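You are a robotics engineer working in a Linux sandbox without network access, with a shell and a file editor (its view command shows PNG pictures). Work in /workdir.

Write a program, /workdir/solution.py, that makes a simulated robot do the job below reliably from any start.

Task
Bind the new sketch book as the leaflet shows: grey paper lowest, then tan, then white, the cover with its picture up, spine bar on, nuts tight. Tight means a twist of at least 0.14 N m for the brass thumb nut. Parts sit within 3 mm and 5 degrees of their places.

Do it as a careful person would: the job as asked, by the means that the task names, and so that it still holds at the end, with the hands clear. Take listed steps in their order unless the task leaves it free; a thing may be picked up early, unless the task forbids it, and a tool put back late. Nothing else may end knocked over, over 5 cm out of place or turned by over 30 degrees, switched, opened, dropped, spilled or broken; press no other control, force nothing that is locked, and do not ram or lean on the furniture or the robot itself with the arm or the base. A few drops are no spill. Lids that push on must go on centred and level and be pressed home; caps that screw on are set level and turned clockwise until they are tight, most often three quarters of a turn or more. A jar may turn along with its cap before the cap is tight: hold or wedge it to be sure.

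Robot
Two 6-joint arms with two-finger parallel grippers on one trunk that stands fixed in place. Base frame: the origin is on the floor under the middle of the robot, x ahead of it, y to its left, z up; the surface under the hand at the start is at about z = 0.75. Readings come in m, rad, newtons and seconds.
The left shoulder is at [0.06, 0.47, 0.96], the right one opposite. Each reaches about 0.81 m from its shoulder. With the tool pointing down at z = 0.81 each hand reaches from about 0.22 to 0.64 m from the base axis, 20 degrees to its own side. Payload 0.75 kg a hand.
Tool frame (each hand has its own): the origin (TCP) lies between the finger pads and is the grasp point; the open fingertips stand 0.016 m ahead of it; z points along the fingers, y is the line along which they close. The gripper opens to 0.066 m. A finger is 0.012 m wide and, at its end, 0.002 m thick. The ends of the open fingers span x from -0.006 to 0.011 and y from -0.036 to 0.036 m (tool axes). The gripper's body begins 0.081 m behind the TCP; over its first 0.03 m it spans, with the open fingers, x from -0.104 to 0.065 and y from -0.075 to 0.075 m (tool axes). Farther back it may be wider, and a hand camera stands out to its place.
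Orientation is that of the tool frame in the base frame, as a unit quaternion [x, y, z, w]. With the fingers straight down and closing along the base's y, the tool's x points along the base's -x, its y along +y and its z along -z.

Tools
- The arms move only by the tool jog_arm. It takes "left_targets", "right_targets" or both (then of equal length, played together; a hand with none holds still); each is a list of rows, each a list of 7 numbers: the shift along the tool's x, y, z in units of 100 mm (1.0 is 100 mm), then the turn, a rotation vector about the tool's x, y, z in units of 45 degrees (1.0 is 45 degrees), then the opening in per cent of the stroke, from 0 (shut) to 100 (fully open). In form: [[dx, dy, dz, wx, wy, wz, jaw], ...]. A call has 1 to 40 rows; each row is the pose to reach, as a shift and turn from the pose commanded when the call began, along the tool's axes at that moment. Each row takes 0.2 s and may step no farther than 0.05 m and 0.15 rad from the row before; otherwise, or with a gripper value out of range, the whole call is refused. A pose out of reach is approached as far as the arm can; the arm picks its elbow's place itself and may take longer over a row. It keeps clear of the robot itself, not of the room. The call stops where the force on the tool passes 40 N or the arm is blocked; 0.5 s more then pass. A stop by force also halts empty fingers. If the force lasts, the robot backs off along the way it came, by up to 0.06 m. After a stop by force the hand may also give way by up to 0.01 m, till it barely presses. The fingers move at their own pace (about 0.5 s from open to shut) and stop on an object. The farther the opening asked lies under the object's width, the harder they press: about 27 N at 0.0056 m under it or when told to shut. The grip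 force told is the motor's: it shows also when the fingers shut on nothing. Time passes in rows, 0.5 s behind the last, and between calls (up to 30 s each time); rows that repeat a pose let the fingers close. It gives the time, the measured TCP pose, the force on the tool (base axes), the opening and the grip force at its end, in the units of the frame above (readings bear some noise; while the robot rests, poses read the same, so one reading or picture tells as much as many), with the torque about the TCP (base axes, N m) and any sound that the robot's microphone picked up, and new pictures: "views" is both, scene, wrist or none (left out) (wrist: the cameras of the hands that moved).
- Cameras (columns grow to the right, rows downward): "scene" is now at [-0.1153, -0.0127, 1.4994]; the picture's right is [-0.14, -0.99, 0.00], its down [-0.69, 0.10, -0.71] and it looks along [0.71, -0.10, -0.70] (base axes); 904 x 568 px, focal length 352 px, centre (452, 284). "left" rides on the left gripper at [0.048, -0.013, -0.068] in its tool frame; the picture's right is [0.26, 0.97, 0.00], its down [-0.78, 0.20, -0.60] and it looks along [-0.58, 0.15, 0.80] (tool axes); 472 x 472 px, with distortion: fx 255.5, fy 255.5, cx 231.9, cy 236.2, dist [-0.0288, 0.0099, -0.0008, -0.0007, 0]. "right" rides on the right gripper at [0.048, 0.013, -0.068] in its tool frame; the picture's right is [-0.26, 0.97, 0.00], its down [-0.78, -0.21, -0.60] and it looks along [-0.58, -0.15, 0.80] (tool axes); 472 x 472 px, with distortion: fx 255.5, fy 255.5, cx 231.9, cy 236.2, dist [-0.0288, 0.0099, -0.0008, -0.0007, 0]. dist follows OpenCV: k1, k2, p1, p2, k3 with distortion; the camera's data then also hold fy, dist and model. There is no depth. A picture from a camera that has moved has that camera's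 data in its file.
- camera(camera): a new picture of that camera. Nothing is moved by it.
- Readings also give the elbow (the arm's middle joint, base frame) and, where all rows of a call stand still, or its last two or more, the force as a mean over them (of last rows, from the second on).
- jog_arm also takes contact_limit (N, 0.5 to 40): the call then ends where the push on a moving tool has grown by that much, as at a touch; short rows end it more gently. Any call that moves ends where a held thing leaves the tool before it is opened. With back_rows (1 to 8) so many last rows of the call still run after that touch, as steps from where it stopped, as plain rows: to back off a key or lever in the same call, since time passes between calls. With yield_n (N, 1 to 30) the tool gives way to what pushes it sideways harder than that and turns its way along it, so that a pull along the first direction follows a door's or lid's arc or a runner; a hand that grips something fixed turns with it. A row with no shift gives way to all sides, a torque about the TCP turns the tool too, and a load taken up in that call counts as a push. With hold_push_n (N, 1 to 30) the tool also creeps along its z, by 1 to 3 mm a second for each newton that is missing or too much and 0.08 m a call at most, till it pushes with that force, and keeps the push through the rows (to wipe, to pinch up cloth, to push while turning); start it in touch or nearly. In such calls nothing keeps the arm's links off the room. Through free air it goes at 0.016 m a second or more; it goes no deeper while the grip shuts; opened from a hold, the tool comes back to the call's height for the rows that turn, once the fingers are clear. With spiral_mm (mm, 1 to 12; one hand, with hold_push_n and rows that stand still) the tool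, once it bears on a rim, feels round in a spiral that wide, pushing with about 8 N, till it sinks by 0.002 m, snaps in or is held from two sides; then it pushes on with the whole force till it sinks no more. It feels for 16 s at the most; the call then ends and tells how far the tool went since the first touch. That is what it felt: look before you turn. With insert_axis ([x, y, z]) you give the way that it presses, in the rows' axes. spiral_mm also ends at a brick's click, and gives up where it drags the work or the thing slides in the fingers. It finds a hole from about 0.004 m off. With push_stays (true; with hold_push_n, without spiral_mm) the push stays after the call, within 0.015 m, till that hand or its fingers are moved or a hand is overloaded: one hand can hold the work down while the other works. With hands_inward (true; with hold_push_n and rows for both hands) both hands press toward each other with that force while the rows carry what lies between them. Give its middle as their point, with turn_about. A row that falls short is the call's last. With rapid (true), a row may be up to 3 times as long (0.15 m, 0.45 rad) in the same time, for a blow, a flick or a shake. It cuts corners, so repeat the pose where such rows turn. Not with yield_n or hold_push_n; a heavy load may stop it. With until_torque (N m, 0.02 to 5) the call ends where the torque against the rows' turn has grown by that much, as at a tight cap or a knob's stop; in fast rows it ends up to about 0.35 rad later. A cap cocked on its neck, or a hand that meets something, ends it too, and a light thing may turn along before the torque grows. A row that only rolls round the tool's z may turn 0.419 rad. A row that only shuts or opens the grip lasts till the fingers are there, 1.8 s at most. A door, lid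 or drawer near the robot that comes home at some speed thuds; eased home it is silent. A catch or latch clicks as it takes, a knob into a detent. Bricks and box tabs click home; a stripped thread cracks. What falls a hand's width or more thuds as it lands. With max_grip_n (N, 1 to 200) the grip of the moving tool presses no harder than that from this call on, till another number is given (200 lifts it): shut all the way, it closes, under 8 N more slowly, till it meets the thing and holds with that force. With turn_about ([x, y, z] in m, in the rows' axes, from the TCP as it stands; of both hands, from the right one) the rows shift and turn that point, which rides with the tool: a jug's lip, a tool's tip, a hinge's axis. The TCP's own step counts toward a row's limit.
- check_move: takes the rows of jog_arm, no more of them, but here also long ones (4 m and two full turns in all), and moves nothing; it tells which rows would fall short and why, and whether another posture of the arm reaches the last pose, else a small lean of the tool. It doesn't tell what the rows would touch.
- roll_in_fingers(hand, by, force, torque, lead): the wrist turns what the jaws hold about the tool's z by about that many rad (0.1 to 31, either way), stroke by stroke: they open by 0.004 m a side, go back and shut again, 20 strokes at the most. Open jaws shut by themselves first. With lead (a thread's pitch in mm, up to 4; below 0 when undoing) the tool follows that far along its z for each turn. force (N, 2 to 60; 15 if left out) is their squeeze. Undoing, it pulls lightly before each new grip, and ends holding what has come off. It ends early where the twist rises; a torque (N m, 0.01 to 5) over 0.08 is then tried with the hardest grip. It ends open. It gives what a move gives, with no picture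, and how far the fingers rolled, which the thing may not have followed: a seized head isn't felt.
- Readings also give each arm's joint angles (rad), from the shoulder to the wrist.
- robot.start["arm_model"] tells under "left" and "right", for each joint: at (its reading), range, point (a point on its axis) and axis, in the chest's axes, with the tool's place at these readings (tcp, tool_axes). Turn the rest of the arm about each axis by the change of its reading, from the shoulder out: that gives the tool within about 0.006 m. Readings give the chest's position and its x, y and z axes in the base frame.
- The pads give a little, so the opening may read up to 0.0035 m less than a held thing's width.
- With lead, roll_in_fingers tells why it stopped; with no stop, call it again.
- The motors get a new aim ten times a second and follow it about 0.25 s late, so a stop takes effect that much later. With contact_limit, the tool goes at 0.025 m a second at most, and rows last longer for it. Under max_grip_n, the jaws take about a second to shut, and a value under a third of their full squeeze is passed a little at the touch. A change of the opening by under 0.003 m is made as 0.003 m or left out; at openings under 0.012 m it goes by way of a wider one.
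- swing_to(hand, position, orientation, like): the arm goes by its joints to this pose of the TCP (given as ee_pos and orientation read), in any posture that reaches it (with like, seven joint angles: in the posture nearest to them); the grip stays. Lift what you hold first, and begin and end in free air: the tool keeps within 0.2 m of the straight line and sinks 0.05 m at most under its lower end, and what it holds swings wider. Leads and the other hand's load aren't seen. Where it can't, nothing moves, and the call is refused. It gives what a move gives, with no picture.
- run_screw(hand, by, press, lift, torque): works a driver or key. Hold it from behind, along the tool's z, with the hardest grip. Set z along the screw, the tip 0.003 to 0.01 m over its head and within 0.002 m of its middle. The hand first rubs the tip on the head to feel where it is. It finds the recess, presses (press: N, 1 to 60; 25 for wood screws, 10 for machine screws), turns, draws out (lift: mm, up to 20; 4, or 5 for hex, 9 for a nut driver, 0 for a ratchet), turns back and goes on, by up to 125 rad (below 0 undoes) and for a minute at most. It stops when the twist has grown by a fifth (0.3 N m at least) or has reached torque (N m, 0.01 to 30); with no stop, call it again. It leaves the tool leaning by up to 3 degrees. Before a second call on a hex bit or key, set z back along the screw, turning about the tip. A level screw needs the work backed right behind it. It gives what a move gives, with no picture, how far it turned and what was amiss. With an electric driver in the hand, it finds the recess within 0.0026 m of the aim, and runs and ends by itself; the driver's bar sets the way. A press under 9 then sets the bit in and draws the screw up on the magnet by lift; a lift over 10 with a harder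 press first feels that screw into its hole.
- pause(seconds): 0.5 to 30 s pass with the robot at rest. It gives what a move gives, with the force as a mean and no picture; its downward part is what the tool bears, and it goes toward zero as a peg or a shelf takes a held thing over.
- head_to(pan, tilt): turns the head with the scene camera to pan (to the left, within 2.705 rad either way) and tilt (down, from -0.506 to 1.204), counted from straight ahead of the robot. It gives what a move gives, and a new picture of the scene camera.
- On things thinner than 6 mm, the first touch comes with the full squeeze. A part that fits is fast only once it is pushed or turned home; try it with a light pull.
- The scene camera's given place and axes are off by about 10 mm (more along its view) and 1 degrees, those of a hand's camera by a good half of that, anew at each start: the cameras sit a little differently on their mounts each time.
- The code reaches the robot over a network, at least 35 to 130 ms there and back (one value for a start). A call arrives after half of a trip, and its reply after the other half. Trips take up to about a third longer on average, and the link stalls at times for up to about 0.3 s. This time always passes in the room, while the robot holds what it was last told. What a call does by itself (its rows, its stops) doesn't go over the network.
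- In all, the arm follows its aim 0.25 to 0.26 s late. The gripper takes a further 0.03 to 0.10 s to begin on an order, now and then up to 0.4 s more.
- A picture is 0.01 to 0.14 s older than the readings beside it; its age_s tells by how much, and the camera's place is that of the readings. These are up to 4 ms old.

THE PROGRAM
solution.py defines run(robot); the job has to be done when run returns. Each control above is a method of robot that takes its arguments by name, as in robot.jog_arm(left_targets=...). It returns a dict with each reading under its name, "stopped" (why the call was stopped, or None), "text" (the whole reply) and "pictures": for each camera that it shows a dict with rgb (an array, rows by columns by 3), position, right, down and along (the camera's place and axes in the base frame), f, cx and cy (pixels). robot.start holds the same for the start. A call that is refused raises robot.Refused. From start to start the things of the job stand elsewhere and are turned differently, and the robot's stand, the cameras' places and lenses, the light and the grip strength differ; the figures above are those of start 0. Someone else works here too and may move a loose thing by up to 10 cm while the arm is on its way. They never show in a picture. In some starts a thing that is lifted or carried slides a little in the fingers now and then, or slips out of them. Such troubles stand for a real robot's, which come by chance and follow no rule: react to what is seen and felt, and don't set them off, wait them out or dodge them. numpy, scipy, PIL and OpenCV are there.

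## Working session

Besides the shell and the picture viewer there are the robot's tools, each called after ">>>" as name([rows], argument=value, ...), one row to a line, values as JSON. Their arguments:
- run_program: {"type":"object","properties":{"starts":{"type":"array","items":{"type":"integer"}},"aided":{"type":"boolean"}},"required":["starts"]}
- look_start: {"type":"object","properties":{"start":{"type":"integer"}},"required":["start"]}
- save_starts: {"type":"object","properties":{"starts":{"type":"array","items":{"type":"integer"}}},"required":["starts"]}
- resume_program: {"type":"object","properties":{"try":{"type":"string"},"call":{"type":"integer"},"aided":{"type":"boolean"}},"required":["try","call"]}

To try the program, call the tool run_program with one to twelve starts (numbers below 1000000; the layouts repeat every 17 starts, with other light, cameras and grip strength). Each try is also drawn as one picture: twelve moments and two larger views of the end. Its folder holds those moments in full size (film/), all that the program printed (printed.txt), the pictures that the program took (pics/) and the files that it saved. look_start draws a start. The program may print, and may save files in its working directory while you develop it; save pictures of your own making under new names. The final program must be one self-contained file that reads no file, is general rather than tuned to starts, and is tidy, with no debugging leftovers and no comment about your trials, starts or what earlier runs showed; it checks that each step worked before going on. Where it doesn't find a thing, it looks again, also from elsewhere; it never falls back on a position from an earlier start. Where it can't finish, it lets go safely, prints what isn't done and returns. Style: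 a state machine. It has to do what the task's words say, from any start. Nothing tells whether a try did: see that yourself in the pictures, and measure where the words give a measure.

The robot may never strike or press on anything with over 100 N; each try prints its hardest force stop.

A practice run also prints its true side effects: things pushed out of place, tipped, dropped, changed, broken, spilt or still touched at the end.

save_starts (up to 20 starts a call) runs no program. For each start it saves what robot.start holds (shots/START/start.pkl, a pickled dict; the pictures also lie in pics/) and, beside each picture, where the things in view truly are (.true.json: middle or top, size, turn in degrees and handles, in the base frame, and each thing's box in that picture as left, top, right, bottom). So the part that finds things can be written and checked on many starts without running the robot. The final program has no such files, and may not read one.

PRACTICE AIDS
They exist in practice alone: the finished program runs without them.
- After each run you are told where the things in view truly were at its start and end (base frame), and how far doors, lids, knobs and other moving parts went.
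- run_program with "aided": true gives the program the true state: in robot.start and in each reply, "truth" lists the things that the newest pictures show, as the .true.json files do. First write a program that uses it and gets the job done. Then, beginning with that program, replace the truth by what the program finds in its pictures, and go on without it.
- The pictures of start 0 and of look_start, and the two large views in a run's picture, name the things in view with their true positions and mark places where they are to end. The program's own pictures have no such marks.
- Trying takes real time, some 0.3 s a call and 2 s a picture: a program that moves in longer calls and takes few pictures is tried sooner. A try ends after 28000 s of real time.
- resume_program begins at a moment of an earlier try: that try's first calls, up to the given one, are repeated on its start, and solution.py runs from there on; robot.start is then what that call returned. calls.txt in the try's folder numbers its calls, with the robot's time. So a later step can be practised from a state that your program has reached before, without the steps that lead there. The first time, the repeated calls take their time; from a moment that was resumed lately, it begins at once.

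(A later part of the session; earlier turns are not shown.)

```bash
cd /workdir; cat src/g_job.py
```

```text
# ------------------------------------------------------------------ the job

TABLE_HEIGHT = 0.75
WATCH = shifted(0.005, 0.085, 0.14) @ turned(Z, -90) @ turned(Y, -15) @ DOWN
THREAD_TILT = 9
TRAVEL_Z = 0.11
LOOKOUTS = ((-0.13, 0.20, 0.22, 0), (0, 0.22, 0.22, 0), (-0.02, 0.11, 0.15, -40), (-0.08, 0.36, 0.22, 0),
            (-0.12, 0.06, 0.22, -60), (0.08, 0.32, 0.20, -20), (0.06, 0.10, 0.17, -70), (-0.05, 0.30, 0.25, 90))
NUT_OPENING, BAR_OPENING = 0.034, 0.042


class Job:
    """The state machine. Each state is a method that returns the next one."""

    def __init__(self, robot):
        self.link = Link(robot)
        self.left, self.right = Hand(self.link, "left"), Hand(self.link, "right")
        self.book = np.eye(4)      # the back cover's pose
        self.rack = {}             # plates that stand in the rack: name -> pose
        self.stack = [BACK_COVER]  # the book's parts so far, lowest first, in the book's frame
        self.held = None           # the tool's pose in the frame of what it holds
        self.nut = None            # the pose of the nut that is being worked with
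        self.spots = []            # where loose nuts were last seen
        self.free_posts = list(POST_X)

    # ---- what is where

    @property
    def part(self):
        return PARTS[len(self.stack) - 1]

    @property
    def stack_z(self):
        return BACK_Z + sum(part.size[2] for part in PARTS[:len(self.stack) - 1])

    @property
    def carrier(self):
        return self.right if len(self.stack) <= len(PLATES) else self.left

    def tips(self):
        return posts(max(self.stack_z, TIP_Z - 0.012), TIP_Z - 0.0005, self.free_posts)

    def picture(self):
        """The cover's picture, once the cover lies on the book."""
        return [PICTURE.at(cover.place @ inv(COVER.solid.place)) for cover in self.stack[len(PLATES):len(PLATES) + 1]]

    def surface(self):
        """What shows of the book from above."""
        return self.stack[min(len(self.stack) - 1, len(PLATES)):] + self.picture() + self.tips()

    def tight_nuts(self):
        return [solid.at(shifted(x, POST_Y, self.stack_z + 0.006)) for x in POST_X if x not in self.free_posts for solid in NUT]

    def rack_solids(self, but=None):
        return [part.solid.at(self.rack[part.name]) for part in PLATES if part.name in self.rack and part is not but]

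    def loose(self, but=None):
        return placed(self.book, self.stack + self.picture() + posts(BACK_Z, TIP_Z - 0.001) + self.tight_nuts()) + self.rack_solids(but)

    def scenery(self, but=None):
        return BOARD + SURROUNDINGS + self.loose(but)

    def bearings(self, hand, samples=600, extra=(), landmarks=()):
        """A picture from the hand, which also corrects the hand's idea of where it is."""
        view = hand.look()
        view.placed = hand.learn_place(view, BOARD + placed(self.book, self.surface()) + list(landmarks),
                                       SURROUNDINGS + self.loose() + list(extra), samples)
        return view

    def find_book(self, view, extra=()):
        """Measures the book's pose by its top and its posts."""
        others = BOARD + SURROUNDINGS + self.rack_solids() + placed(self.book, self.stack[:-1]) + list(extra)
        fit = find(view, self.stack[-1:] + self.tips(), others, self.book,
                   adjoint(shifted(0, POST_Y)) @ spread([0.001, 0.002, 0], [0, 0, 0.5]))
        if fit.share < 0.4:
            raise Trouble("the book isn't seen on the jig")
        self.book = fit.place
        say('book', tw(self.book))

    def find_posts(self, view, extra=()):
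        others = BOARD + SURROUNDINGS + placed(self.book, self.stack) + list(extra)
        fit = find(view, self.tips(), others, self.book,
                   adjoint(shifted(0, POST_Y)) @ spread([0.0007, 0.001, 0], [0, 0, 0.4]), 300, 3)
        if fit.share > 0.4:
            self.book = fit.place
        say('posts', tw(self.book), fit.share)

    # ---- states

    def survey(self):
        for hand, side in ((self.left, 1), (self.right, -1)):
            up = hand.tool
            up[2, 3] = max(up[2, 3], 1.06)
            hand.move(up, shifted(0.32, 0.58 * side, 1.06) @ DOWN, opening=STROKE)
        self.link.call("head_to", pan=0.0, tilt=0.9)
        view = self.link.view("scene")
        guess = shifted(0.475, 0, TABLE_HEIGHT - TABLE_Z)
        seen = find(view, BOARD + [BACK_COVER], placed(guess, SURROUNDINGS), guess,
                    spread([0.05, 0.07, 0.01], [1, 1, 4]), 8000, 3).place
        p = view.pose[:3, 3] + rot(np.cross(seen[:3, 2], Z)) @ (seen[:3, 3] - view.pose[:3, 3])
        board = level(pose(p, seen[:3, :3]), TABLE_HEIGHT - TABLE_Z)
        self.rack = {part.name: part.in_rack(y) for part, y in zip((WHITE, GREY, COVER, TAN), SLOTS_Y)}
        for hand in (self.left, self.right):
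            hand.board = board
            hand.learn_seat(hand.look(), [block((-2, 2), (-2, 2), (-0.1, TABLE_Z), (150, 150, 150))])
        for hand, T in ((self.right, shifted(-0.14, -0.14, 0.28) @ turned(Y, -15)),
                        (self.right, shifted(-0.12, -0.12, 0.28) @ turned(Z, 50) @ turned(Y, -10)),
                        (self.right, shifted(-0.14, -0.27, 0.28)),
                        (self.left, shifted(-0.13, 0.20, 0.22)),
                        (self.left, shifted(0, 0.22, 0.22)),
                        (self.left, shifted(-0.02, 0.11, 0.15) @ turned(Z, -40))):
            hand.move(hand.within_reach(T @ DOWN))
            self.bearings(hand, 4000)
        self.left.move(WATCH)
        self.left.settle(WATCH, 0.003)
        self.bearings(self.left)
        return self.take_plate

    def take_plate(self):
        hand, part = self.right, self.part
        width, length, thickness = part.size
        way = rot(Z * -65 * DEG) @ Y
        hold = pose((0.020 - width / 2, 0.032 - part.hole_y - length / 2, thickness / 2), np.c_[np.cross(Z, way), Z, way])
        before = self.rack[part.name] @ hold @ shifted(z=-0.06)
        hand.jaw = 45
        hand.drive([hand.solve(shifted(z=0.10) @ before, WRIST_UP)])
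        hand.move(before)
        hand.settle(before, 0.003)
        view = self.bearings(hand, 2000, landmarks=self.rack_solids())
        fit = find(view, [part.solid], self.scenery(but=part), self.rack[part.name],
                   spread([0.002, 0.002, 0.003], [1, 0.7, 0.7]))
        if fit.share < 0.4:
            raise Trouble(f"the {part.name} isn't seen in the rack")
        grasp = fit.place @ hold
        hand.move(grasp, step=0.015)
        hand.settle(grasp, 0.002)
        hand.grip(0)
        say('width', hand.width, self.link.now['right_finger_force'])
        if not thickness - 0.003 < hand.width < thickness + 0.002:
            raise Trouble(f"the {part.name} isn't between the fingers")
        self.held = inv(fit.place) @ hand.tool
        del self.rack[part.name]
        hand.move(shifted(z=0.04) @ grasp, step=0.01)
        hand.move(shifted(z=0.215) @ grasp, step=0.025)
        return self.carry_plate

    def watch_plate(self, wide=False):
        """The held plate's pose as the left hand's camera sees it."""
        hand, solid = self.carrier, self.part.solid
        view = self.bearings(self.left, 600 * (hand is self.left),
                             placed(hand.tool, Finger.pair(hand.width) + [solid.at(inv(self.held))]))
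        guess, fingers = hand.tool @ inv(self.held), placed(hand.tool, Finger.pair(hand.width))
        searches = [(spread(0.002, 1), 600), (adjoint(self.held) @ spread([0.012, 0.003, 0.012], [2.5, 8, 2.5]), 12000)]
        for sigma, samples in searches[wide:]:
            fit = find(view, [solid], self.scenery() + fingers, guess, sigma, samples)
            if fit.share > 0.6:
                self.held = inv(fit.place) @ hand.tool
                if wide: say('in hand', tw(inv(guess) @ fit.place), (self.held[:3, 3] * 1000).round(1))
                return fit.place
            wide = True
        raise Trouble(f"the {self.part.name} isn't seen in the hand")

    def carry_plate(self):
        self.find_book(self.bearings(self.left))
        self.right.move(shifted(-0.01, -0.12, 0.23) @ turned(X, -70) @ self.held,
                        shifted(0, 0, 0.11) @ turned(X, -40) @ self.held, step=0.025)
        self.watch_plate(wide=True)
        self.right.move(shifted(0, 0.05, 0.085) @ turned(X, -15) @ self.held, step=0.015)
        return self.thread_plate

    def thread_plate(self):
        hand = self.carrier

        def over_posts(z):
            return self.book @ shifted(0, POST_Y, TIP_Z + z) @ turned(X, 0 if self.part is BAR else -THREAD_TILT)

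        aim = 0.005
        for _ in range(20):
            T = self.watch_plate()
            holes = apply(inv(self.book) @ T, [[x, 0, 0] for x in POST_X]) - [[x, POST_Y, TIP_Z] for x in POST_X]
            miss, high = norm(holes[:, :2], axis=1).max(), holes[:, 2].max()
            say('holes', (holes * 1000).round(1).tolist(), 'tilt', round(lean(T), 1), 'aim', round(aim * 1000, 1))
            if high < -0.005:
                return self.release_bar if self.part is BAR else self.release_plate
            if miss < 0.0015 or high < -0.002:
                aim = max(high - 0.005, -0.009)
            else:
                aim = 0.004 if miss > 0.003 else min(max(high, 0.001), 0.003)
            hand.move(over_posts(aim) @ self.held, step=0.01)
        raise Trouble(f"the {self.part.name} doesn't go onto the posts")

    def release_plate(self):
        hand, part = self.right, self.part
        hand.grip(np.clip(2 * (hand.tool[2, 3] - self.stack_z - 0.02), 0.02, STROKE), rows=4)
        self.left.look().rgb
        out = shifted(x=-0.055, z=0.003) @ hand.tool
        hand.move(out, step=0.008)
        hand.move(shifted(-0.01, 0, 0.05) @ out, shifted(-0.01, 0, 0.22) @ out @ turned(Z, -45))
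        seat = self.book @ shifted(0, POST_Y, self.stack_z)
        view = self.bearings(self.left, 0, [part.solid.at(seat)])
        self.find_posts(view, [part.solid.at(seat)])
        seat = self.book @ shifted(0, POST_Y, self.stack_z)
        fit = find(view, [part.solid], self.scenery(), seat, spread([0.001, 0.002, 0.004], [2, 2, 1]))
        say('seated', tw(inv(seat) @ fit.place))
        fit = find(view, [part.solid], self.scenery(), seat, spread([0.0007, 0.0007, 0], [0, 0, 0.7]), 0)
        say('seated', tw(inv(seat) @ fit.place))
        self.stack.append(part.solid.at(inv(self.book) @ fit.place))
        self.held = None
        return self.take_bar if self.part is BAR else self.take_plate

    # ---- the left hand's work from above

    def travel(self, T):
        """Takes the left hand to T by way of a height at which it clears the book."""
        hand = self.left
        if hand.tool[2, 3] < TRAVEL_Z - 0.01:
            hand.move(shifted(z=TRAVEL_Z - hand.tool[2, 3]) @ hand.tool, step=0.025)
        hand.swing(shifted(z=max(0, TRAVEL_Z - T[2, 3])) @ T)
        if T[2, 3] < TRAVEL_Z:
            hand.move(T, step=0.025)

    def lookouts(self):
        """Pictures of the board from one place after another."""
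        for x, y, z, way in LOOKOUTS:
            self.left.jaw = 100
            self.travel(self.left.within_reach(shifted(x, y, z) @ turned(Z, way) @ DOWN))
            yield self.bearings(self.left, 2000)

    def obstacles(self, but=None):
        others = [p for p in self.spots if but is None or norm(p[:2] - but[:2]) > 0.015]
        return self.scenery() + [Solid(pose(p), (0.022, 0.022, 0.022), BRASS, True) for p in others]

    def choose(self, options, width, what, but=None):
        """The cheapest of (cost, pose) options at which the left hand has room, also on its way down."""
        obstacles = self.obstacles(but)
        for _, T in sorted(options, key=lambda option: option[0]):
            if all(self.left.fits(U, obstacles, width) for U in (T, T @ shifted(z=-0.035), shifted(z=0.035) @ T)):
                return T
        raise Trouble(f"the hand has no room to {what}")

    def take_bar(self):
        hand = self.left
        self.right.go([np.r_[0.2, self.right.angles[1:]]])
        bar = None
        for view in self.lookouts():
            self.spots, bar = spot_nuts(view, self.scenery()), spot_bar(view, self.scenery())
            if bar is not None:
                break
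        else:
            raise Trouble("the spine bar isn't found")
        options = []
        for end, pitch in itertools.product((0, 180), range(-35, 30, 5)):
            hold = turned(Z, end) @ turned(Y, pitch) @ DOWN @ shifted(-0.004, 0, -0.014)
            over_posts = self.book @ shifted(0, POST_Y, TIP_Z + 0.02) @ turned(Z, -end) @ hold
            if hand.stretch(over_posts) < REACH:
                T = self.off_ground(bar @ hold, BAR_OPENING)
                options.append((abs(pitch + 10) + abs(heading(bar @ turned(Z, end))), T))
        grasp = self.choose(options, BAR_OPENING, "take the spine bar")
        hand.jaw = BAR_OPENING / STROKE * 100
        self.travel(grasp @ shifted(z=-0.035))
        fit = find(self.bearings(hand, 1500, [BAR.solid.at(bar)]), [BAR.solid], self.scenery(), bar, spread([0.002, 0.002, 0.001], 1))
        say('bar', tw(bar), tw(fit.place), fit.share)
        grasp = fit.place @ inv(bar) @ grasp
        bar = fit.place
        hand.move(grasp, step=0.015)
        hand.settle(grasp, 0.0015)
        hand.grip(0)
        say('width', hand.width)
        if abs(hand.width - BAR.size[1]) > 0.005:
            raise Trouble("the spine bar isn't between the fingers")
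        if (inv(bar) @ hand.tool)[0, 0] > 0:
            bar = bar @ turned(Z, 180)
        self.held = inv(bar) @ hand.tool
        return self.carry_bar

    def off_ground(self, T, width, gap=0.002):
        """The pose T, raised as far as the fingertips need to stay off what is under them."""
        tips = apply(T, np.vstack([finger.corners[:2] for w in (width, 0.02) for finger in Finger.pair(w)]))
        return shifted(z=max(0, (ground(self.scenery(), tips[:, :2]) + gap - tips[:, 2]).max())) @ T

    def carry_bar(self):
        self.travel(self.book @ shifted(0, POST_Y, TIP_Z + 0.015) @ self.held)
        self.watch_plate(wide=True)
        return self.thread_plate

    def release_bar(self):
        hand = self.left
        seat = self.book @ shifted(0, POST_Y, self.stack_z)
        hand.move(shifted(z=0.004) @ seat @ self.held, step=0.005)
        hand.grip(BAR_OPENING)
        hand.move(hand.tool @ shifted(z=-0.05), step=0.02)
        view = self.bearings(hand, 600, [BAR.solid.at(seat)])
        self.find_posts(view, [BAR.solid.at(seat)])
        seat = self.book @ shifted(0, POST_Y, self.stack_z)
        fit = find(view, [BAR.solid], self.scenery(), seat, spread([0.001, 0.002, 0.004], [2, 2, 1]))
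        say('seated', tw(inv(seat) @ fit.place), fit.share)
        fit = find(view, [BAR.solid], self.scenery(), seat, spread([0.0007, 0.0007, 0], [0, 0, 0.7]), 0)
        self.stack.append(BAR.solid.at(inv(self.book) @ fit.place))
        self.held = None
        return self.find_nuts

    def find_nuts(self):
        self.spots = []
        for view in self.lookouts():
            self.spots += [p for p in spot_nuts(view, self.scenery()) if all(norm(p - q) > 0.02 for q in self.spots)]
            if len(self.spots) >= len(self.free_posts):
                break
        say('spots', np.round(self.spots, 3).tolist())
        if not self.spots:
            raise Trouble("no loose nut is found")
        return self.study_nut

    def study_nut(self):
        hand, sights = self.left, []
        self.spots.sort(key=lambda p: hand.stretch(pose(p) @ DOWN))
        hand.jaw = 100
        for side in (-1, 1):
            spot = self.spots[0]
            way = hand.outwards(spot)
            options = [(abs(turn - 55 * side) + 1000 * height + 0.5 * abs(pitch),
                        pose(spot) @ turned(Z, way + turn) @ turned(Y, pitch) @ DOWN @ shifted(0.035, 0, -height))
                       for turn in range(-120, 121, 15) for height in (0.05, 0.07, 0.09) for pitch in (0, -10, -20, -30)]
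            self.travel(self.choose(options, STROKE, "look at a nut", spot))
            view = self.bearings(hand, 1500)
            near = [p for p in spot_nuts(view, self.scenery()) if norm(p[:2] - spot[:2]) < 0.025]
            if not near:
                return self.find_nuts
            self.spots[0] = near[0]
            sights.append((view, near[0]))
        self.nut = resting_nut(sights, self.scenery())
        return self.study_nut if self.nut is None else self.take_nut

    def nut_grasps(self, wanted):
        """Grasps of the nut, cheapest where it needs the least turning to be screwed on at the wanted pitch."""
        tilt, head = lean(self.nut), apply(self.nut, [0, 0, 0.002])
        outwards, top = self.left.outwards(head), math.atan2(self.nut[1, 2], self.nut[0, 2]) / DEG
        ways = [(top, tilt), (top + 180, -tilt)] if 10 < tilt < 170 else [(outwards + turn, tilt) for turn in range(-165, 166, 15)]
        for (way, tilt), pitch in itertools.product(ways, range(-40, 39, 2)):
            cost = 0.03 * abs((way - outwards + 180) % 360 - 180)
            if abs(tilt) < 10:
                cost, depth = cost + 2 * abs(pitch - wanted), shifted(0, 0, -0.011)
            else:
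                cost += 2 * max(0, abs(pitch - tilt) - 39) + 0.1 * max(abs(pitch), abs(pitch - tilt)) + 3 * (pitch < -20)
                depth = shifted(-0.004, 0, -0.012)
            yield cost, pose(head) @ turned(Z, way) @ turned(Y, pitch) @ DOWN @ depth

    def take_nut(self):
        hand = self.left
        options = ((cost, self.off_ground(T, NUT_OPENING)) for cost, T in self.nut_grasps(self.wanted))
        grasp = self.choose(options, NUT_OPENING, "take a nut", self.nut[:3, 3])
        hand.jaw = NUT_OPENING / STROKE * 100
        self.travel(grasp @ shifted(z=-0.03))
        hold = inv(self.nut) @ grasp
        for back in (0.008, 0):
            fit = find_nut(self.bearings(hand, 1000), self.scenery(), self.nut, samples=300)
            say('nut', tw(inv(self.nut) @ fit.place), round(fit.share, 2), 'hand', tw(inv(hold) @ inv(fit.place) @ hand.tool))
            if fit.share < 0.45:
                return self.find_nuts
            self.nut = fit.place
            hand.move(self.nut @ hold @ shifted(z=-back), step=0.012)
        hand.settle(self.nut @ hold, 0.001)
        hand.grip(0)
        fit = find_nut(self.bearings(hand, 600), self.scenery(), self.nut, samples=300)
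        self.held = inv(fit.place) @ hand.tool
        say('width', hand.width, 'in hand', tw(inv(hold) @ self.held), (inv(self.held)[:3, 3] * 1000).round(1), round(fit.share, 2))
        del self.spots[0]
        return None

    wanted = 0
```

```bash
cd /workdir; cat src/c_vision.py src/f_search.py
```

```text
# ------------------------------------------------------------------ vision
# Things are found by fitting the edges of their models to a picture.

OPPONENT = np.array([[1 / 3, 1 / 3, 1 / 3], [2.0, -2.0, 0], [0.6, 0.6, -1.2]], np.float32)
SHADING = np.array([45, 8, 8])      # how much of a step in these three may be due to light alone


@dataclass
class Solid:
    """A box, or a cylinder along its z, with round holes along its z."""
    place: np.ndarray
    size: tuple
    colour: tuple
    round: bool = False
    holes: tuple = ()

    def at(self, T):
        return Solid(T @ self.place, self.size, self.colour, self.round, self.holes)

    def hit(self, rays):
        """Depth at which rays from the origin meet the solid, and the face's normal."""
        R, half = self.place[:3, :3], np.array(self.size) / 2
        eye, d = -self.place[:3, 3] @ R, rays @ R + 1e-12
        a, b = (-half - eye) / d, (half - eye) / d
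        enter, leave = np.minimum(a, b), np.maximum(a, b)
        if self.round:
            dd, de = (d[:, :2] ** 2).sum(1), d[:, :2] @ eye[:2]
            square = de ** 2 - dd * (eye[:2] @ eye[:2] - half[0] ** 2)
            root = np.sqrt(np.abs(square)) * np.sign(square)
            enter[:, :2], leave[:, :2] = ((-de - root) / dd)[:, None], ((-de + root) / dd)[:, None]
        depth = enter.max(1)
        depth[(depth > leave.min(1)) | (depth < 0)] = np.inf
        return depth, R.T[enter.argmax(1)]

    def distance(self, points):
        """How far points lie outside the solid's box."""
        beyond = np.abs(apply(inv(self.place), points)) - np.array(self.size) / 2
        return norm(np.maximum(beyond, 0), axis=1) + np.minimum(beyond.max(1), 0)

    def outline(self, eye, step=0.0007):
        """Points along the edges that an eye may see, their directions, and which are rims of holes."""
        half = np.array(self.size) / 2
        eye = apply(inv(self.place), eye)
        lines, rings = [], [(x, y, math.copysign(half[2], eye[2]), r, True) for x, y, r in self.holes]
        if self.round:
            rings += [(0, 0, z, half[0], False) for z in (-half[2], half[2])]
            wide = math.acos(min(1, half[0] / (norm(eye[:2]) + 1e-9)))
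            for a in math.atan2(eye[1], eye[0]) + np.array([-wide, wide]):
                lines.append((half * [math.cos(a), math.sin(a), 0], 2))
        else:
            for k in range(3):
                for signs in ((1, 1), (1, -1), (-1, 1), (-1, -1)):
                    middle = half * np.insert(signs, k, 0)
                    if ((eye - middle) * middle > 0).any():
                        lines.append((middle, k))
        points, ways, rims = [], [], []
        for middle, k in lines:
            s = np.arange(step - half[k], half[k], step)
            points.append(middle + s[:, None] * np.eye(3)[k])
            ways.append(np.tile(np.eye(3)[k] * step, (len(s), 1)))
            rims.append(np.zeros(len(s), bool))
        for x, y, z, r, rim in rings:
            a = np.arange(0, 2 * math.pi, step / r)
            points.append(np.c_[x + r * np.cos(a), y + r * np.sin(a), 0 * a + z])
            ways.append(np.c_[-np.sin(a), np.cos(a), 0 * a] * step)
            rims.append(np.full(len(a), rim))
        if not points:
            return np.zeros((0, 3)), np.zeros((0, 3)), np.zeros(0, bool)
        return apply(self.place, np.vstack(points)), np.vstack(ways) @ self.place[:3, :3].T, np.concatenate(rims)


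def block(x, y, z, colour):
    """An upright box between pairs of limits."""
    limits = np.array([x, y, z], float)
    return Solid(pose(limits.mean(1)), tuple(np.abs(limits[:, 1] - limits[:, 0])), colour)


def placed(T, solids):
    return [s.at(T) for s in solids]


def cast(solids, rays, up):
    """Depth, colour and light for rays from the origin. Side faces get less light."""
    depth, light = np.full(len(rays), np.inf), np.ones(len(rays))
    colour = np.full((len(rays), 3), np.nan)
    for solid in solids:
        d, normal = solid.hit(rays)
        near = d < depth
        depth[near], colour[near], light[near] = d[near], solid.colour, 0.8 + 0.2 * np.abs(normal[near] @ up)
    return depth, colour, light


def ground(solids, places):
    """The height of the highest solid at each place (x, y); -inf where there is none."""
    places = np.reshape(places, (-1, 2))
    rays = np.c_[places / 1000, np.full(len(places), -1.0)]
    return 1000 - cast(placed(shifted(z=-1000), solids), rays, Z)[0]


class View:
    """A picture with its lens and the camera's pose. `mask` marks what the hand's own fingers hide."""

    def __init__(self, picture):
        self.rgb = np.asarray(picture["rgb"])
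        self.focal = np.array([picture["f"], picture.get("fy", picture["f"])])
        self.centre = np.array([picture["cx"], picture["cy"]], float)
        self.dist = np.array(picture.get("dist", np.zeros(5)), float)
        self.pose = pose(picture["position"], upright(np.c_[picture["right"], picture["down"], picture["along"]]))
        self.mask = np.zeros(self.rgb.shape[:2], np.uint8)
        self._blurred = {}

    def project(self, points):
        z = np.maximum(points[..., 2], 1e-4)
        x, y = points[..., 0] / z, points[..., 1] / z
        k1, k2, p1, p2, k3 = self.dist
        r = np.minimum(x * x + y * y, 3)
        g = 1 + r * (k1 + r * (k2 + r * k3))
        return np.stack([x * g + 2 * p1 * x * y + p2 * (r + 2 * x * x),
                         y * g + p1 * (r + 2 * y * y) + 2 * p2 * x * y], -1) * self.focal + self.centre

    def rays(self, pixels):
        pixels = np.asarray(pixels, float)
        rays = np.concatenate([(pixels - self.centre) / self.focal, np.ones(pixels.shape[:-1] + (1,))], -1)
        for _ in range(3):
            rays[..., :2] += (pixels - self.project(rays)) / self.focal
        return rays

    def shows(self, pixels, margin=4):
        limit = np.array(self.mask.shape[::-1]) - 1
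        u = np.clip(np.rint(pixels), 0, limit).astype(int)
        return ((pixels > margin) & (pixels < limit - margin)).all(-1) & (self.mask[u[..., 1], u[..., 0]] == 0)

    def colours(self, pixels, blur=0.7):
        """Brightness and two colour differences at pixels."""
        if blur not in self._blurred:
            self._blurred[blur] = cv2.GaussianBlur(self.rgb.astype(np.float32) @ OPPONENT.T, (0, 0), blur)
        grid = pixels.reshape(len(pixels), -1, 2).astype(np.float32)
        values = cv2.remap(self._blurred[blur], grid, None, cv2.INTER_LINEAR, borderMode=cv2.BORDER_REPLICATE)
        return values.reshape(pixels.shape[:-1] + (3,))


class Edges:
    """The edges that a model at T (in the camera's frame) should show among other solids."""

    def __init__(self, view, T, model, others, spacing, reach=1.5):
        self.view = view
        parts = [solid.outline(inv(T)[:3, 3]) for solid in model]
        points, ways, rims = (np.concatenate(column) for column in zip(*parts))
        owner = np.concatenate([np.full(len(part[0]), k) for k, part in enumerate(parts)])
        seen = apply(T, points)
        pixels = view.project(seen)
        along = view.project(apply(T, points + ways)) - pixels
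        inside = view.shows(pixels) & (seen[:, 2] > 0.01)
        dense = np.where(rims | np.array([solid.round for solid in model])[owner], 2.5, 1.0)
        keep = np.flatnonzero(np.diff(np.floor(np.cumsum(norm(along, axis=1) * inside * dense) / spacing), prepend=0))
        seen, pixels, normals = seen[keep], pixels[keep], unit(along[keep]) @ [[0, 1], [-1, 0]]
        rays = np.vstack([seen / seen[:, 2:], view.rays(pixels + reach * normals), view.rays(pixels - reach * normals)])
        depth, colour, light = cast(placed(T, model) + list(others), rays, view.pose[2, :3])
        colour, light = colour.reshape(3, -1, 3), light.reshape(3, -1, 1)
        contrast = (colour[1] * light[1] - colour[2] * light[2]) @ OPPONENT.T
        contrast = np.nan_to_num(contrast - np.clip(contrast, -SHADING, SHADING)) * ~rims[keep, None]
        good = (depth[:len(keep)] > seen[:, 2] - 0.0005) & ((colour[1] != colour[2]).any(1) | rims[keep])
        self.points, self.normals, self.contrast = points[keep][good], normals[good], contrast[good]
        self.owner, self.rims = owner[keep][good], rims[keep][good]
        self.sure = norm(self.contrast, axis=1)
        self.weight = np.where(self.rims, 1.0, np.clip(self.sure / 40, 0.35, 1))

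    def response(self, steps):
        """How far steps in colour across the edges go the way that is expected, if one is."""
        shape = (-1,) + (1,) * (steps.ndim - 2)
        signed, any_way = (steps * unit(self.contrast).reshape(shape + (3,))).sum(-1), 0.7 * norm(steps, axis=-1)
        return np.where(self.sure.reshape(shape) > 12, np.maximum(signed, np.minimum(2 * signed, any_way)), any_way)

    def score(self, T, twists, reach):
        """How well the picture agrees with the model moved by each of many twists."""
        R = T[:3, :3] @ Rotation.from_rotvec(twists[:, 3:]).as_matrix()
        seen = np.einsum("hij,nj->nhi", R, self.points, optimize=True) + apply(T, twists[:, :3])
        pixels = self.view.project(seen.astype(np.float32))
        side = reach * self.normals[:, None]
        steps = self.view.colours(pixels + side, reach / 2) - self.view.colours(pixels - side, reach / 2)
        agreement = np.clip(self.response(steps) / (20 + 0.5 * self.sure[:, None]), -0.5, 1)
        return self.weight @ (agreement * self.view.shows(pixels, 0)) / self.weight.sum()

    def measure(self, T, reach):
        """Where the picture has each edge, within `reach` pixels across it, and how strongly."""
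        pixels = self.view.project(apply(T, self.points))
        offsets = np.arange(-reach - 1, reach + 1.01, 0.5)
        across = pixels[:, None] + offsets[:, None] * self.normals[:, None]
        along = (self.normals @ [[0, 1], [-1, 0]])[:, None] * np.where(self.rims, 0.3, 1.2)[:, None, None]
        profile = sum(self.view.colours(across + k * along) for k in (-1, 0, 1)) / 3
        slope = self.response(profile[:, 2:] - profile[:, :-2])
        a, b, c, offsets = slope[:, :-2], slope[:, 1:-1], slope[:, 2:], offsets[2:-2]
        merit = np.maximum(b, 0) * (b > a) * (b >= c) * np.exp(-0.5 * (offsets / reach) ** 2)
        best = np.arange(len(pixels)), merit.argmax(1)
        offset = offsets[best[1]] + 0.25 * (a - c)[best] / np.minimum((a - 2 * b + c)[best], -1e-6)
        return pixels + offset[:, None] * self.normals, b[best] * (merit[best] > 0)

    def misfit(self, T, found):
        return ((self.view.project(apply(T, self.points)) - found) * self.normals).sum(1)

    def slopes(self, T):
        """Change of each edge's place across itself for a twist in the model's frame."""
        seen = apply(T, self.points)
        base = self.view.project(seen)
        g = np.stack([((self.view.project(seen + 1e-6 * axis) - base) * self.normals).sum(1) / 1e-6
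                      for axis in T[:3, :3].T], 1)
        return np.c_[g, np.cross(self.points, g)]


@dataclass
class Fit:
    place: np.ndarray          # of the model, in the camera's frame
    share: float = 0.0         # of the expected edges that were found
    count: int = 0
    cost: float = 0.0          # squared distance from the guess, in standard deviations
    information: np.ndarray = field(default_factory=lambda: np.zeros((6, 6)))

    @property
    def merit(self):
        return self.share * min(1.0, self.count / 25) - 0.003 * self.cost


def refine(view, model, others, guess, sigma, z, reaches, spacing):
    """Draws the model's edges onto those of the picture. Its pose is guess @ twist(sigma @ z)."""
    fit = Fit(guess)
    for step, reach in enumerate(reaches):
        T = guess @ from_twist(sigma @ z)
        if step % 2 == 0:
            edges = Edges(view, T, model, others, spacing)
            if len(edges.points) < 8:
                return fit, z
        found, strength = edges.measure(T, reach)
        trust = np.clip((strength - 2) / 8, 0, 1)
        for _ in range(3):
            back = np.eye(6)
            back[:3, :3] = rot(sigma[3:] @ z).T
            misfit, slopes = edges.misfit(T, found), edges.slopes(T)
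            weight = trust / (1 + (misfit / (0.4 * reach)) ** 2) ** 2
            J = slopes @ back @ sigma
            z = z - np.linalg.solve(J.T @ (J * weight[:, None]) + np.eye(len(z)), J.T @ (weight * misfit) + z)
            T = guess @ from_twist(sigma @ z)
        good = trust * (np.abs(edges.misfit(T, found)) < 0.9)
        fit = Fit(T, np.average(good, weights=edges.weight), int(good.sum()), z @ z, slopes.T @ (slopes * weight[:, None]))
    return fit, z


def distinct(z, count, apart):
    """The first few of ranked hypotheses that differ from each other."""
    chosen = []
    while len(z) and len(chosen) < count:
        chosen.append(z[0])
        z = z[norm((z - z[0]) @ apart.T, axis=1) > 1]
    return np.array(chosen)


def locate(view, model, others, guess, sigma, samples=1500, spacing=5):
    """Finds a model near a guess of its pose in the camera's frame; sigma spans the doubt about it."""
    rng = np.random.default_rng(0)
    best = np.zeros((1, sigma.shape[1]))
    starts = list(best)
    if samples:
        z = 1.2 * rng.normal(size=(samples, sigma.shape[1]))
        for reach, scatter in ((6, 0.3), (4, 0.15), (3, 0.08), (2, 0.0)):
            T = guess @ from_twist(sigma @ best[0] * (reach < 4))
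            edges = Edges(view, T, model, others, 3 * spacing, min(reach, 3))
            if len(edges.points) < 5:
                break
            score = edges.score(guess, z @ sigma.T, reach) - 0.003 * (z * z).sum(1)
            pixels = np.linalg.qr(edges.slopes(T) @ sigma / math.sqrt(len(edges.points)), mode="r")
            best = distinct(z[np.argsort(-score)], max(10, samples // 200) if scatter else 4, pixels / max(reach, 3))
            z = np.vstack([best, best[rng.integers(len(best), size=samples // 2)]
                           + scatter * rng.normal(size=(samples // 2, sigma.shape[1]))])
        starts += list(best[:4])
    trials = [refine(view, model, others, guess, sigma, z, (5, 4, 3, 2), 2 * spacing) for z in starts]
    z = max(trials, key=lambda trial: trial[0].merit)[1]
    return refine(view, model, others, guess, sigma, z, (3, 2, 2, 2), spacing)[0]


def find(view, model, scenery, guess, sigma, samples=600, spacing=5):
    """As locate, with all poses in the frame that the camera's pose is given in."""
    back = inv(view.pose)
    fit = locate(view, model, placed(back, scenery), back @ guess, sigma, samples, spacing)
    fit.place = view.pose @ fit.place
    return fit


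# ------------------------------------------------------------------ searching

class Plan:
    """The work area as a picture shows it, redrawn from above at some height over whatever lies there."""
    CELL = 0.003
    PLACES = np.stack(np.meshgrid(np.arange(-0.21, 0.30, CELL), np.arange(-0.15, 0.52, CELL), indexing="ij"), -1)

    def __init__(self, view, scenery, height):
        z = np.maximum(ground([solid for solid in scenery if solid is not LEAFLET], self.PLACES), TABLE_Z)
        self.points = np.dstack([self.PLACES, z.reshape(self.PLACES.shape[:2]) + height])
        seen = apply(inv(view.pose), self.points)
        pixels = view.project(seen)
        self.shown = view.shows(pixels) & (seen[..., 2] > 0.02)
        depth, behind, _ = cast(placed(inv(view.pose), scenery), seen[self.shown], Z)
        rgb = view.colours(pixels, 1.0) @ inv(OPPONENT.T)
        wood = rgb[self.shown][(behind == WOOD).all(1)]
        self.shown[self.shown] = depth > 1
        self.rgb = rgb * (WOOD / np.median(wood, 0) if len(wood) > 100 else 1)

    def tint(self, weights, low, high):
        """From 0 to 1 as a mix of red, green and blue grows from low to high, whatever the brightness."""
        return np.clip((self.rgb @ weights / (self.rgb.sum(2) + 15) - low) / (high - low), 0, 1) * self.shown

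    def match(self, likeness, length, width, degrees=0):
        """How well a patch of this size, with nothing alike around it, fits at each cell."""
        reach = np.arange(-30, 31) * self.CELL
        local = np.stack(np.meshgrid(reach, reach, indexing="ij"), -1) @ turned(Z, degrees)[:2, :2]
        beyond = (np.abs(local) - [length / 2, width / 2]).max(2)
        inside, around = beyond < 0, (beyond > 0.006) & (beyond < 0.015)
        return cv2.filter2D(likeness, -1, inside / inside.sum() - around / around.sum(), borderType=cv2.BORDER_CONSTANT)


def spot_nuts(view, scenery):
    """Where a picture shows brass things of a nut's size."""
    plan = Plan(view, scenery, 0.007)
    brass = plan.tint([0, 1, -1], 0.11, 0.19)
    count, labels = cv2.connectedComponents((plan.match(brass, 0.016, 0.016) > 0.55).astype(np.uint8))
    spots = [plan.points[labels == k].mean(0) for k in range(1, count)]
    return [np.average(plan.points, (0, 1), (brass * (norm(plan.PLACES - p[:2], axis=2) < 0.018))[..., None].repeat(3, 2))
            for p in spots]


def spot_bar(view, scenery):
    """The bar's pose as a picture shows it, or None."""
    plan = Plan(view, scenery, 0.008)
    walnut = plan.tint([1, -1, 0], 0.055, 0.09) * (plan.rgb.sum(2) < 0.8 * sum(WOOD)) * (plan.points[..., 2] < 0.025)
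    ways = range(-90, 90, 6)
    scores = np.array([plan.match(walnut, *BAR.size[:2], degrees) for degrees in ways])
    way, *cell = np.unravel_index(scores.argmax(), scores.shape)
    if scores.max() < 0.4:
        return None
    guess = shifted(*plan.PLACES[tuple(cell)]) @ turned(Z, ways[way])
    under = ground(BOARD + [TABLE], apply(guess, np.outer(np.linspace(-0.06, 0.06, 25), X))[:, :2]).max()
    fit = find(view, [BAR.solid], scenery, shifted(z=under) @ guess, spread([0.008, 0.005, 0.002], [1, 2, 3]), 2000)
    return fit.place if fit.share > 0.5 else None


def find_nut(view, scenery, guess, doubt=0.002, degrees=0, samples=0):
    """Fits a nut that may have shifted and turned on what it lies on."""
    sigma = adjoint(pose(R=guess[:3, :3].T)) @ spread([doubt, doubt, 0.0007], [0, 0, degrees])
    return find(view, NUT, scenery, guess, sigma, samples, 3)


def shows_hole(view, T):
    """Whether the underside of a nut at T is dark in its middle."""
    a = np.arange(0, 2 * math.pi, 0.5)
    middle, ring = (view.colours(view.project(apply(inv(view.pose) @ T, np.c_[r * np.cos(a), r * np.sin(a), 0 * a - 0.006])))
                    for r in (0.001, 0.005))
    return np.median(middle[:, 0]) < 0.72 * np.percentile(ring[:, 0], 30)


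def resting_nut(sights, scenery):
    """A nut's pose from two sights of it, each a picture and a spot; None where they disagree."""
    eyes = np.array([view.pose[:3, 3] for view, _ in sights])
    rays = unit(np.array([spot for _, spot in sights]) - eyes)
    nearest = eyes + np.linalg.lstsq((rays * [[1], [-1]]).T, eyes[1] - eyes[0], rcond=None)[0][:, None] * rays
    middle = nearest.mean(0)
    floors = ground(scenery, middle[:2] + 0.004 * np.array([[0, 0], [1, 0], [-1, 0], [0, 1], [0, -1]]))
    floor = floors[np.abs(middle[2] - 0.008 - floors).argmin()]
    if norm(nearest[0] - nearest[1]) > 0.005 or abs(middle[2] - 0.008 - floor) > 0.012:
        return None
    options = []
    for tilt, height in NUT_RESTS.items():
        starts = eyes + rays * (floor + height - eyes[:, 2:]) / rays[:, 2:]
        for way in range(0, 360, 30) if tilt % 180 else [0]:
            fits = [find_nut(view, scenery, shifted(*p) @ turned(Z, way) @ turned(Y, tilt), 0.002, 10 * bool(tilt % 180))
                    for (view, _), p in zip(sights, starts)]
            merit = np.mean([fit.merit for fit in fits]) + 0.03 * (tilt == 0)
            if tilt == 180:
                merit += 0.3 * np.mean([shows_hole(view, fit.place) for (view, _), fit in zip(sights, fits)]) - 0.1
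            options.append((merit, pose(np.mean([fit.place[:3, 3] for fit in fits], 0),
                                        upright(sum(fit.place[:3, :3] for fit in fits)))))
    merit, T = max(options, key=lambda option: option[0])
    say('rest', {t: round(max(m for m, U in options if abs(lean(U) - t) < 3), 2) for t in NUT_RESTS}, (T[:3, 3] * 1000).round(1), T[:3, 2].round(2), 'tri', (middle * 1000).round(1))
    return T if merit > 0.45 else None
```

```bash
cd /workdir; cat dev/z_debug.py dev/x2.py dev/e8.py dev/e9.py dev/embed.py dev/mk.sh dev/show.py
```

```text
import pickle,time,os
np.set_printoptions(precision=4,suppress=True,linewidth=170)
def tw(T):
    t=to_twist(T); return '[%s | %s]'%(' '.join('%.1f'%x for x in t[:3]*1000),' '.join('%.1f'%x for x in t[3:]/DEG))
DBG=dict(n=0,fits=[],link=None,moves=[])
_view=Link.view
def view_(self,camera):
    v=_view(self,camera); DBG['n']+=1; v.n=DBG['n']; v.cam=camera; DBG['link']=self
    pickle.dump(dict(rgb=v.rgb,focal=v.focal,centre=v.centre,dist=v.dist,pose=v.pose),open('v%03d.pkl'%v.n,'wb')); return v
Link.view=view_
_call=Link.call
def call_(self,name,**kw):
    DBG['calls']=DBG.get('calls',0)+1
    r=_call(self,name,**kw)
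    if r.get('stopped'): say('   STOPPED',name,r['stopped'])
    if name in('roll_in_fingers',) or 'hold_push_n' in kw or 'until_torque' in kw: say('   TEXT',' | '.join(l for l in r['text'].split('\n') if not l.startswith(('left_','right_','chest','head','time')))[:600])
    if 'sound' in r['text'] or 'heard' in r['text']: say('   SOUND',[l for l in r['text'].split('\n') if 'sound' in l or 'heard' in l])
    return r
Link.call=call_
_locate=locate
def plain(s): return (s.corners,) if isinstance(s,Finger) else (s.place,s.size,s.colour,s.round,s.holes)
def locate(view,model,others,guess,sigma,*a,**k):
    fit=_locate(view,model,others,guess,sigma,*a,**k)
    n=getattr(view,'n',0)
    if not hasattr(view,'saved'):
        view.saved=True; pickle.dump(dict(rgb=view.rgb,focal=view.focal,centre=view.centre,dist=view.dist,pose=view.pose),open('v%03d.pkl'%n,'wb'))
    DBG['fits'].append(dict(n=n,model=[plain(s) for s in model],others=[plain(s) for s in others],guess=guess,sigma=sigma,pose=view.pose,place=fit.place.copy(),share=fit.share,mask=np.packbits(view.mask),a=a,k=k))
    if True: (print if DBG.get('verbose',False) else DBG.setdefault('log',[]).append)('    fit %d v%d %s %d solids share %.2f n %d cost %.1f moved %s'%(len(DBG['fits'])-1,n,getattr(view,'cam','')[:1],len(model),fit.share,fit.count,fit.cost,tw(inv(guess)@fit.place)))
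    return fit
_play=Hand.play
def play_(self,commands,**o):
    q0,c0=self.angles,self.command.copy(); r=_play(self,commands,**o)
    DBG['moves'].append(dict(side=self.side,q0=q0,c0=c0,q=self.angles,c=self.command.copy(),n=len(commands),t=self.link.now['time_s'],w=self.width)); return r
Hand.play=play_
def dump():
    open('log.txt','w').write('\n'.join(DBG.get('log',[]))+'\n')
    pickle.dump(DBG['fits'],open('fits.pkl','wb')); pickle.dump(DBG['moves'],open('moves.pkl','wb'))
def say(*a): DBG.setdefault('log',[]).append(' '.join(map(str,('[%d %.0fs]'%(DBG.get('calls',0),DBG['link'].now['time_s'] if DBG['link'] else 0),*a))))
def state_of(job):
    return dict(book=job.book,rack=job.rack,stack=[plain(p) for p in job.stack],held=job.held,hands={h.side:{k:v for k,v in h.__dict__.items() if k!='link'} for h in(job.left,job.right)},extra={k:v for k,v in job.__dict__.items() if k not in('link','left','right','book','rack','stack','held')})
def restore(job,s):
    job.book,job.rack,job.held=s['book'],s['rack'],s['held']; job.stack=[Solid(*t) for t in s['stack']]
    job.__dict__.update(s['extra'])
    for h in(job.left,job.right): h.__dict__.update(s['hands'][h.side])
def save_state(job,name):
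    pickle.dump((state_of(job),name),open('state%03d.pkl'%DBG.get('calls',0),'wb'))
def run(robot):
    job=Job(robot); DBG['link']=job.link; state=job.survey
    try:
        while state:
            say('==',state.__name__); save_state(job,state.__name__); state=state()
        save_state(job,'end')
    except Trouble as t: print('TROUBLE',t); say('TROUBLE',t)
    finally: dump()
def truth_hook():
    call=Link.call
    def c2(self,name,**kw):
        r=call(self,name,**kw)
        if name=='camera': say('     truth',[(x['name'][:5],x['centre'],x['yaw'],x['tilt']) for x in r.get('truth') or [] if ('nut' in x['name'] and x['centre'][2]>0.8) or 'back' in x['name']])
        if name=='roll_in_fingers': say('   F',r['left_wrist_force'],r['left_torque'],r['left_grip_width'])
        return r
    Link.call=c2
def watch(job,post):
    h=job.left; g=h.tool@inv(job.held)
    v=job.bearings(h,400,placed(g,NUT)); g=h.tool@inv(job.held)
    f=find(v,NUT,job.scenery(),g,spread([0.001,0.001,0.0007],0),200,3)
    d=(inv(post)@f.place)[:3,3]
    say('  nut-post',(d*1000).round(1),'slid',tw(inv(g)@f.place),'share %.2f'%f.share,'placed',v.placed,'lean %.1f'%lean(g),'F',job.link.now['left_wrist_force'])
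    return v,f.place,d
def onpost(job,post):
    h=job.left; v=job.bearings(h,400,placed(post@shifted(z=-0.003),NUT))
    f=find(v,NUT,job.scenery(),post@shifted(z=-0.003),spread([0.0005,0.0005,0.004],0),400,3)
    say('  nut on post',((inv(post)@f.place)[:3,3]*1000).round(1),'share %.2f'%f.share,'tool',tw(inv(post@DOWN)@h.tool),'j6 %.2f'%h.angles[5])
def experiment(job,x=-0.047,off=(0,0)):
    h=job.left
    post=job.book@shifted(x,POST_Y,TIP_Z+0.006); way=h.outwards(post[:3,3])
    hold=turned(Z,way-heading(job.held@inv(DOWN)))@job.held
    job.held=hold
    job.travel(post@shifted(z=0.025)@hold)
    v,T,d=watch(job,post); job.find_posts(v,placed(T,NUT)); post=job.book@shifted(x,POST_Y,TIP_Z+0.006)
    for i in range(5):
        h.move(post@shifted(*off,0.003)@hold,step=0.01); v,T,d=watch(job,post)
        if norm(d[:2]-off)<0.0006: break
    save_state(job,'over')
    for z in (-0.002,-0.005,-0.008):
        h.move(post@shifted(*off,z)@hold,step=0.004); v,T,d=watch(job,post)
    save_state(job,'down')
    for i in range(6):
        r=job.link.call('roll_in_fingers',hand='left',by=3.14,lead=1.0,torque=0.2); h.forget_command(); h.jaw=h.width/STROKE*100
        onpost(job,post)
def run(robot):
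    job=Job(robot); DBG['link']=job.link; restore(job,STATE); truth_hook()
    try: experiment(job)
    except Trouble as t: print('TROUBLE',t); say('TROUBLE',t)
    finally: dump()
def truth_hook():
    call=Link.call
    def c2(self,name,**kw):
        r=call(self,name,**kw)
        if name=='camera': say('     truth',[(x['name'][:5],x['centre'],x['yaw'],x['tilt']) for x in r.get('truth') or [] if ('nut' in x['name'] and x['centre'][2]>0.8) or 'back' in x['name']])
        if name=='roll_in_fingers': say('   F',r['left_wrist_force'],r['left_torque'],r['left_grip_width'])
        return r
    Link.call=c2
def watch(job,post):
    h=job.left; g=h.tool@inv(job.held)
    v=job.bearings(h,400,placed(g,NUT)); g=h.tool@inv(job.held)
    f=find(v,NUT,job.scenery(),g,spread([0.001,0.001,0.0007],0),200,3)
    d=(inv(post)@f.place)[:3,3]
    say('  nut-post',(d*1000).round(1),'slid',tw(inv(g)@f.place),'share %.2f'%f.share,'placed',v.placed,'lean %.1f'%lean(g),'F',job.link.now['left_wrist_force'])
    return v,f.place,d
def onpost(job,post):
    h=job.left; v=job.bearings(h,400,placed(post@shifted(z=-0.003),NUT))
    f=find(v,NUT,job.scenery(),post@shifted(z=-0.003),spread([0.0005,0.0005,0.004],0),400,3)
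    say('  nut on post',((inv(post)@f.place)[:3,3]*1000).round(1),'share %.2f'%f.share,'tool',tw(inv(post@DOWN)@h.tool),'j6 %.2f'%h.angles[5])

def rep(job,post,what):
    h=job.left; n=job.link.now
    say('  ',what,'tool',((inv(post)@h.tool)[:3,3]*1000).round(1),'j6 %.2f'%h.angles[5],'lead',((h.command-h.angles)*1000).round(0),'w %.1f'%(h.width*1000),n['left_finger_force'],'F',n['left_wrist_force'],'T',n['left_torque'])
def experiment(job,x=-0.047):
    h=job.left; post=job.book@shifted(x,POST_Y,TIP_Z+0.006)
    rep(job,post,'start')
    h.roll(2.5,0.25,until_torque=0.1); rep(job,post,'rolled')
    for i in range(12):
        h.grip(0.028,2); 
        if i==0: h.rest()
        h.roll(-2.5-h.angles[5]); rep(job,post,'back'); onpost(job,post)
        T=h.tool; T[:3,3]=post[:3,3]+[0,0,0.0555+0.016-0.066]
        if norm(T[:3,3]-h.tool[:3,3])>0.0012: h.settle(T,0.001); h.rest(); rep(job,post,'settled')
        h.grip(0.017,2); rep(job,post,'shut')
        s=h.roll(5.0,0.3,until_torque=0.08); rep(job,post,'rolled')
        if s: break
    save_state(job,'snug')
    h.grip(0.028,2); onpost(job,post); rep(job,post,'open')
def run(robot):
    job=Job(robot); DBG['link']=job.link; restore(job,STATE); truth_hook()
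    try: experiment(job)
    except Trouble as t: print('TROUBLE',t); say('TROUBLE',t)
    finally: dump()
# embed.py RUN CALL -> dev/st.py
import sys,glob,base64,zlib
d=sorted(glob.glob('/workdir/runs/%s*'%sys.argv[1]))[0]; n=int(sys.argv[2])
open('/workdir/dev/st.py','w').write("import base64,zlib\nSTATE,STATE_NAME=pickle.loads(zlib.decompress(base64.b64decode(%r)))\nDBG['calls']=%d\n"%(base64.b64encode(zlib.compress(open(d+'/state%03d.pkl'%n,'rb').read())).decode(),n))
#!/bin/bash
cd /workdir; cat src/[a-y]_*.py "$@" > solution.py; python dev/lint.py; python -c "exec(open('solution.py').read())"
# show.py run cols scale fit-numbers (a-b ranges) ; vN shows the raw view
exec(open('/workdir/dev/lib.py').read())
def unplain(t): return Finger(t[0]) if len(t)==1 else Solid(*t)
def getview(d,n):
    p=pickle.load(open('%s/v%03d.pkl'%(d,n),'rb')); v=View.__new__(View); v.__dict__.update(p); v._blurred={}; v.pose=p.get('pose',p.get('told')); v.mask=np.zeros(v.rgb.shape[:2],np.uint8); return v
def getfit(d,fits,k):
    f=fits[k]; v=getview(d,f['n']); v.mask=np.unpackbits(f['mask'])[:v.mask.size].reshape(v.mask.shape)
    v.pose=f.get('pose',v.pose)
    return v,[unplain(t) for t in f['model']],[unplain(t) for t in f['others']],f
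def rundir(s): return sorted(glob.glob('/workdir/runs/%s*'%s))[0] if not os.path.isdir('/workdir/runs/'+s) else '/workdir/runs/'+s
if __name__=='__main__':
    d=rundir(sys.argv[1]); fits=pickle.load(open(d+'/fits.pkl','rb')); ims=[]; s=float(sys.argv[3]); crop=None
    for a in sys.argv[4:]:
        if a[0]=='c': crop=[int(int(x)*s) for x in a[1:].split(',')]; continue
        raw=a[0]=='v'; a=a.lstrip('v'); lo,hi=(a.split('-')*2)[:2]
        for k in range(int(lo),int(hi)+1):
            if raw: im=drawv(getview(d,k),[],s); lab='v%d'%k
            else: v,m,o,f=getfit(d,fits,k); im=drawv(v,overlay(v,f['place'],m,o),s); lab='%d v%d %.2f'%(k,f['n'],f['share'])
            if crop: im=im[crop[1]:crop[3],crop[0]:crop[2]].copy()
            cv2.putText(im,lab,(3,14),0,0.5,(255,0,255),1); ims.append(im)
    mont(ims,'/workdir/v/a.png',int(sys.argv[2]))
```

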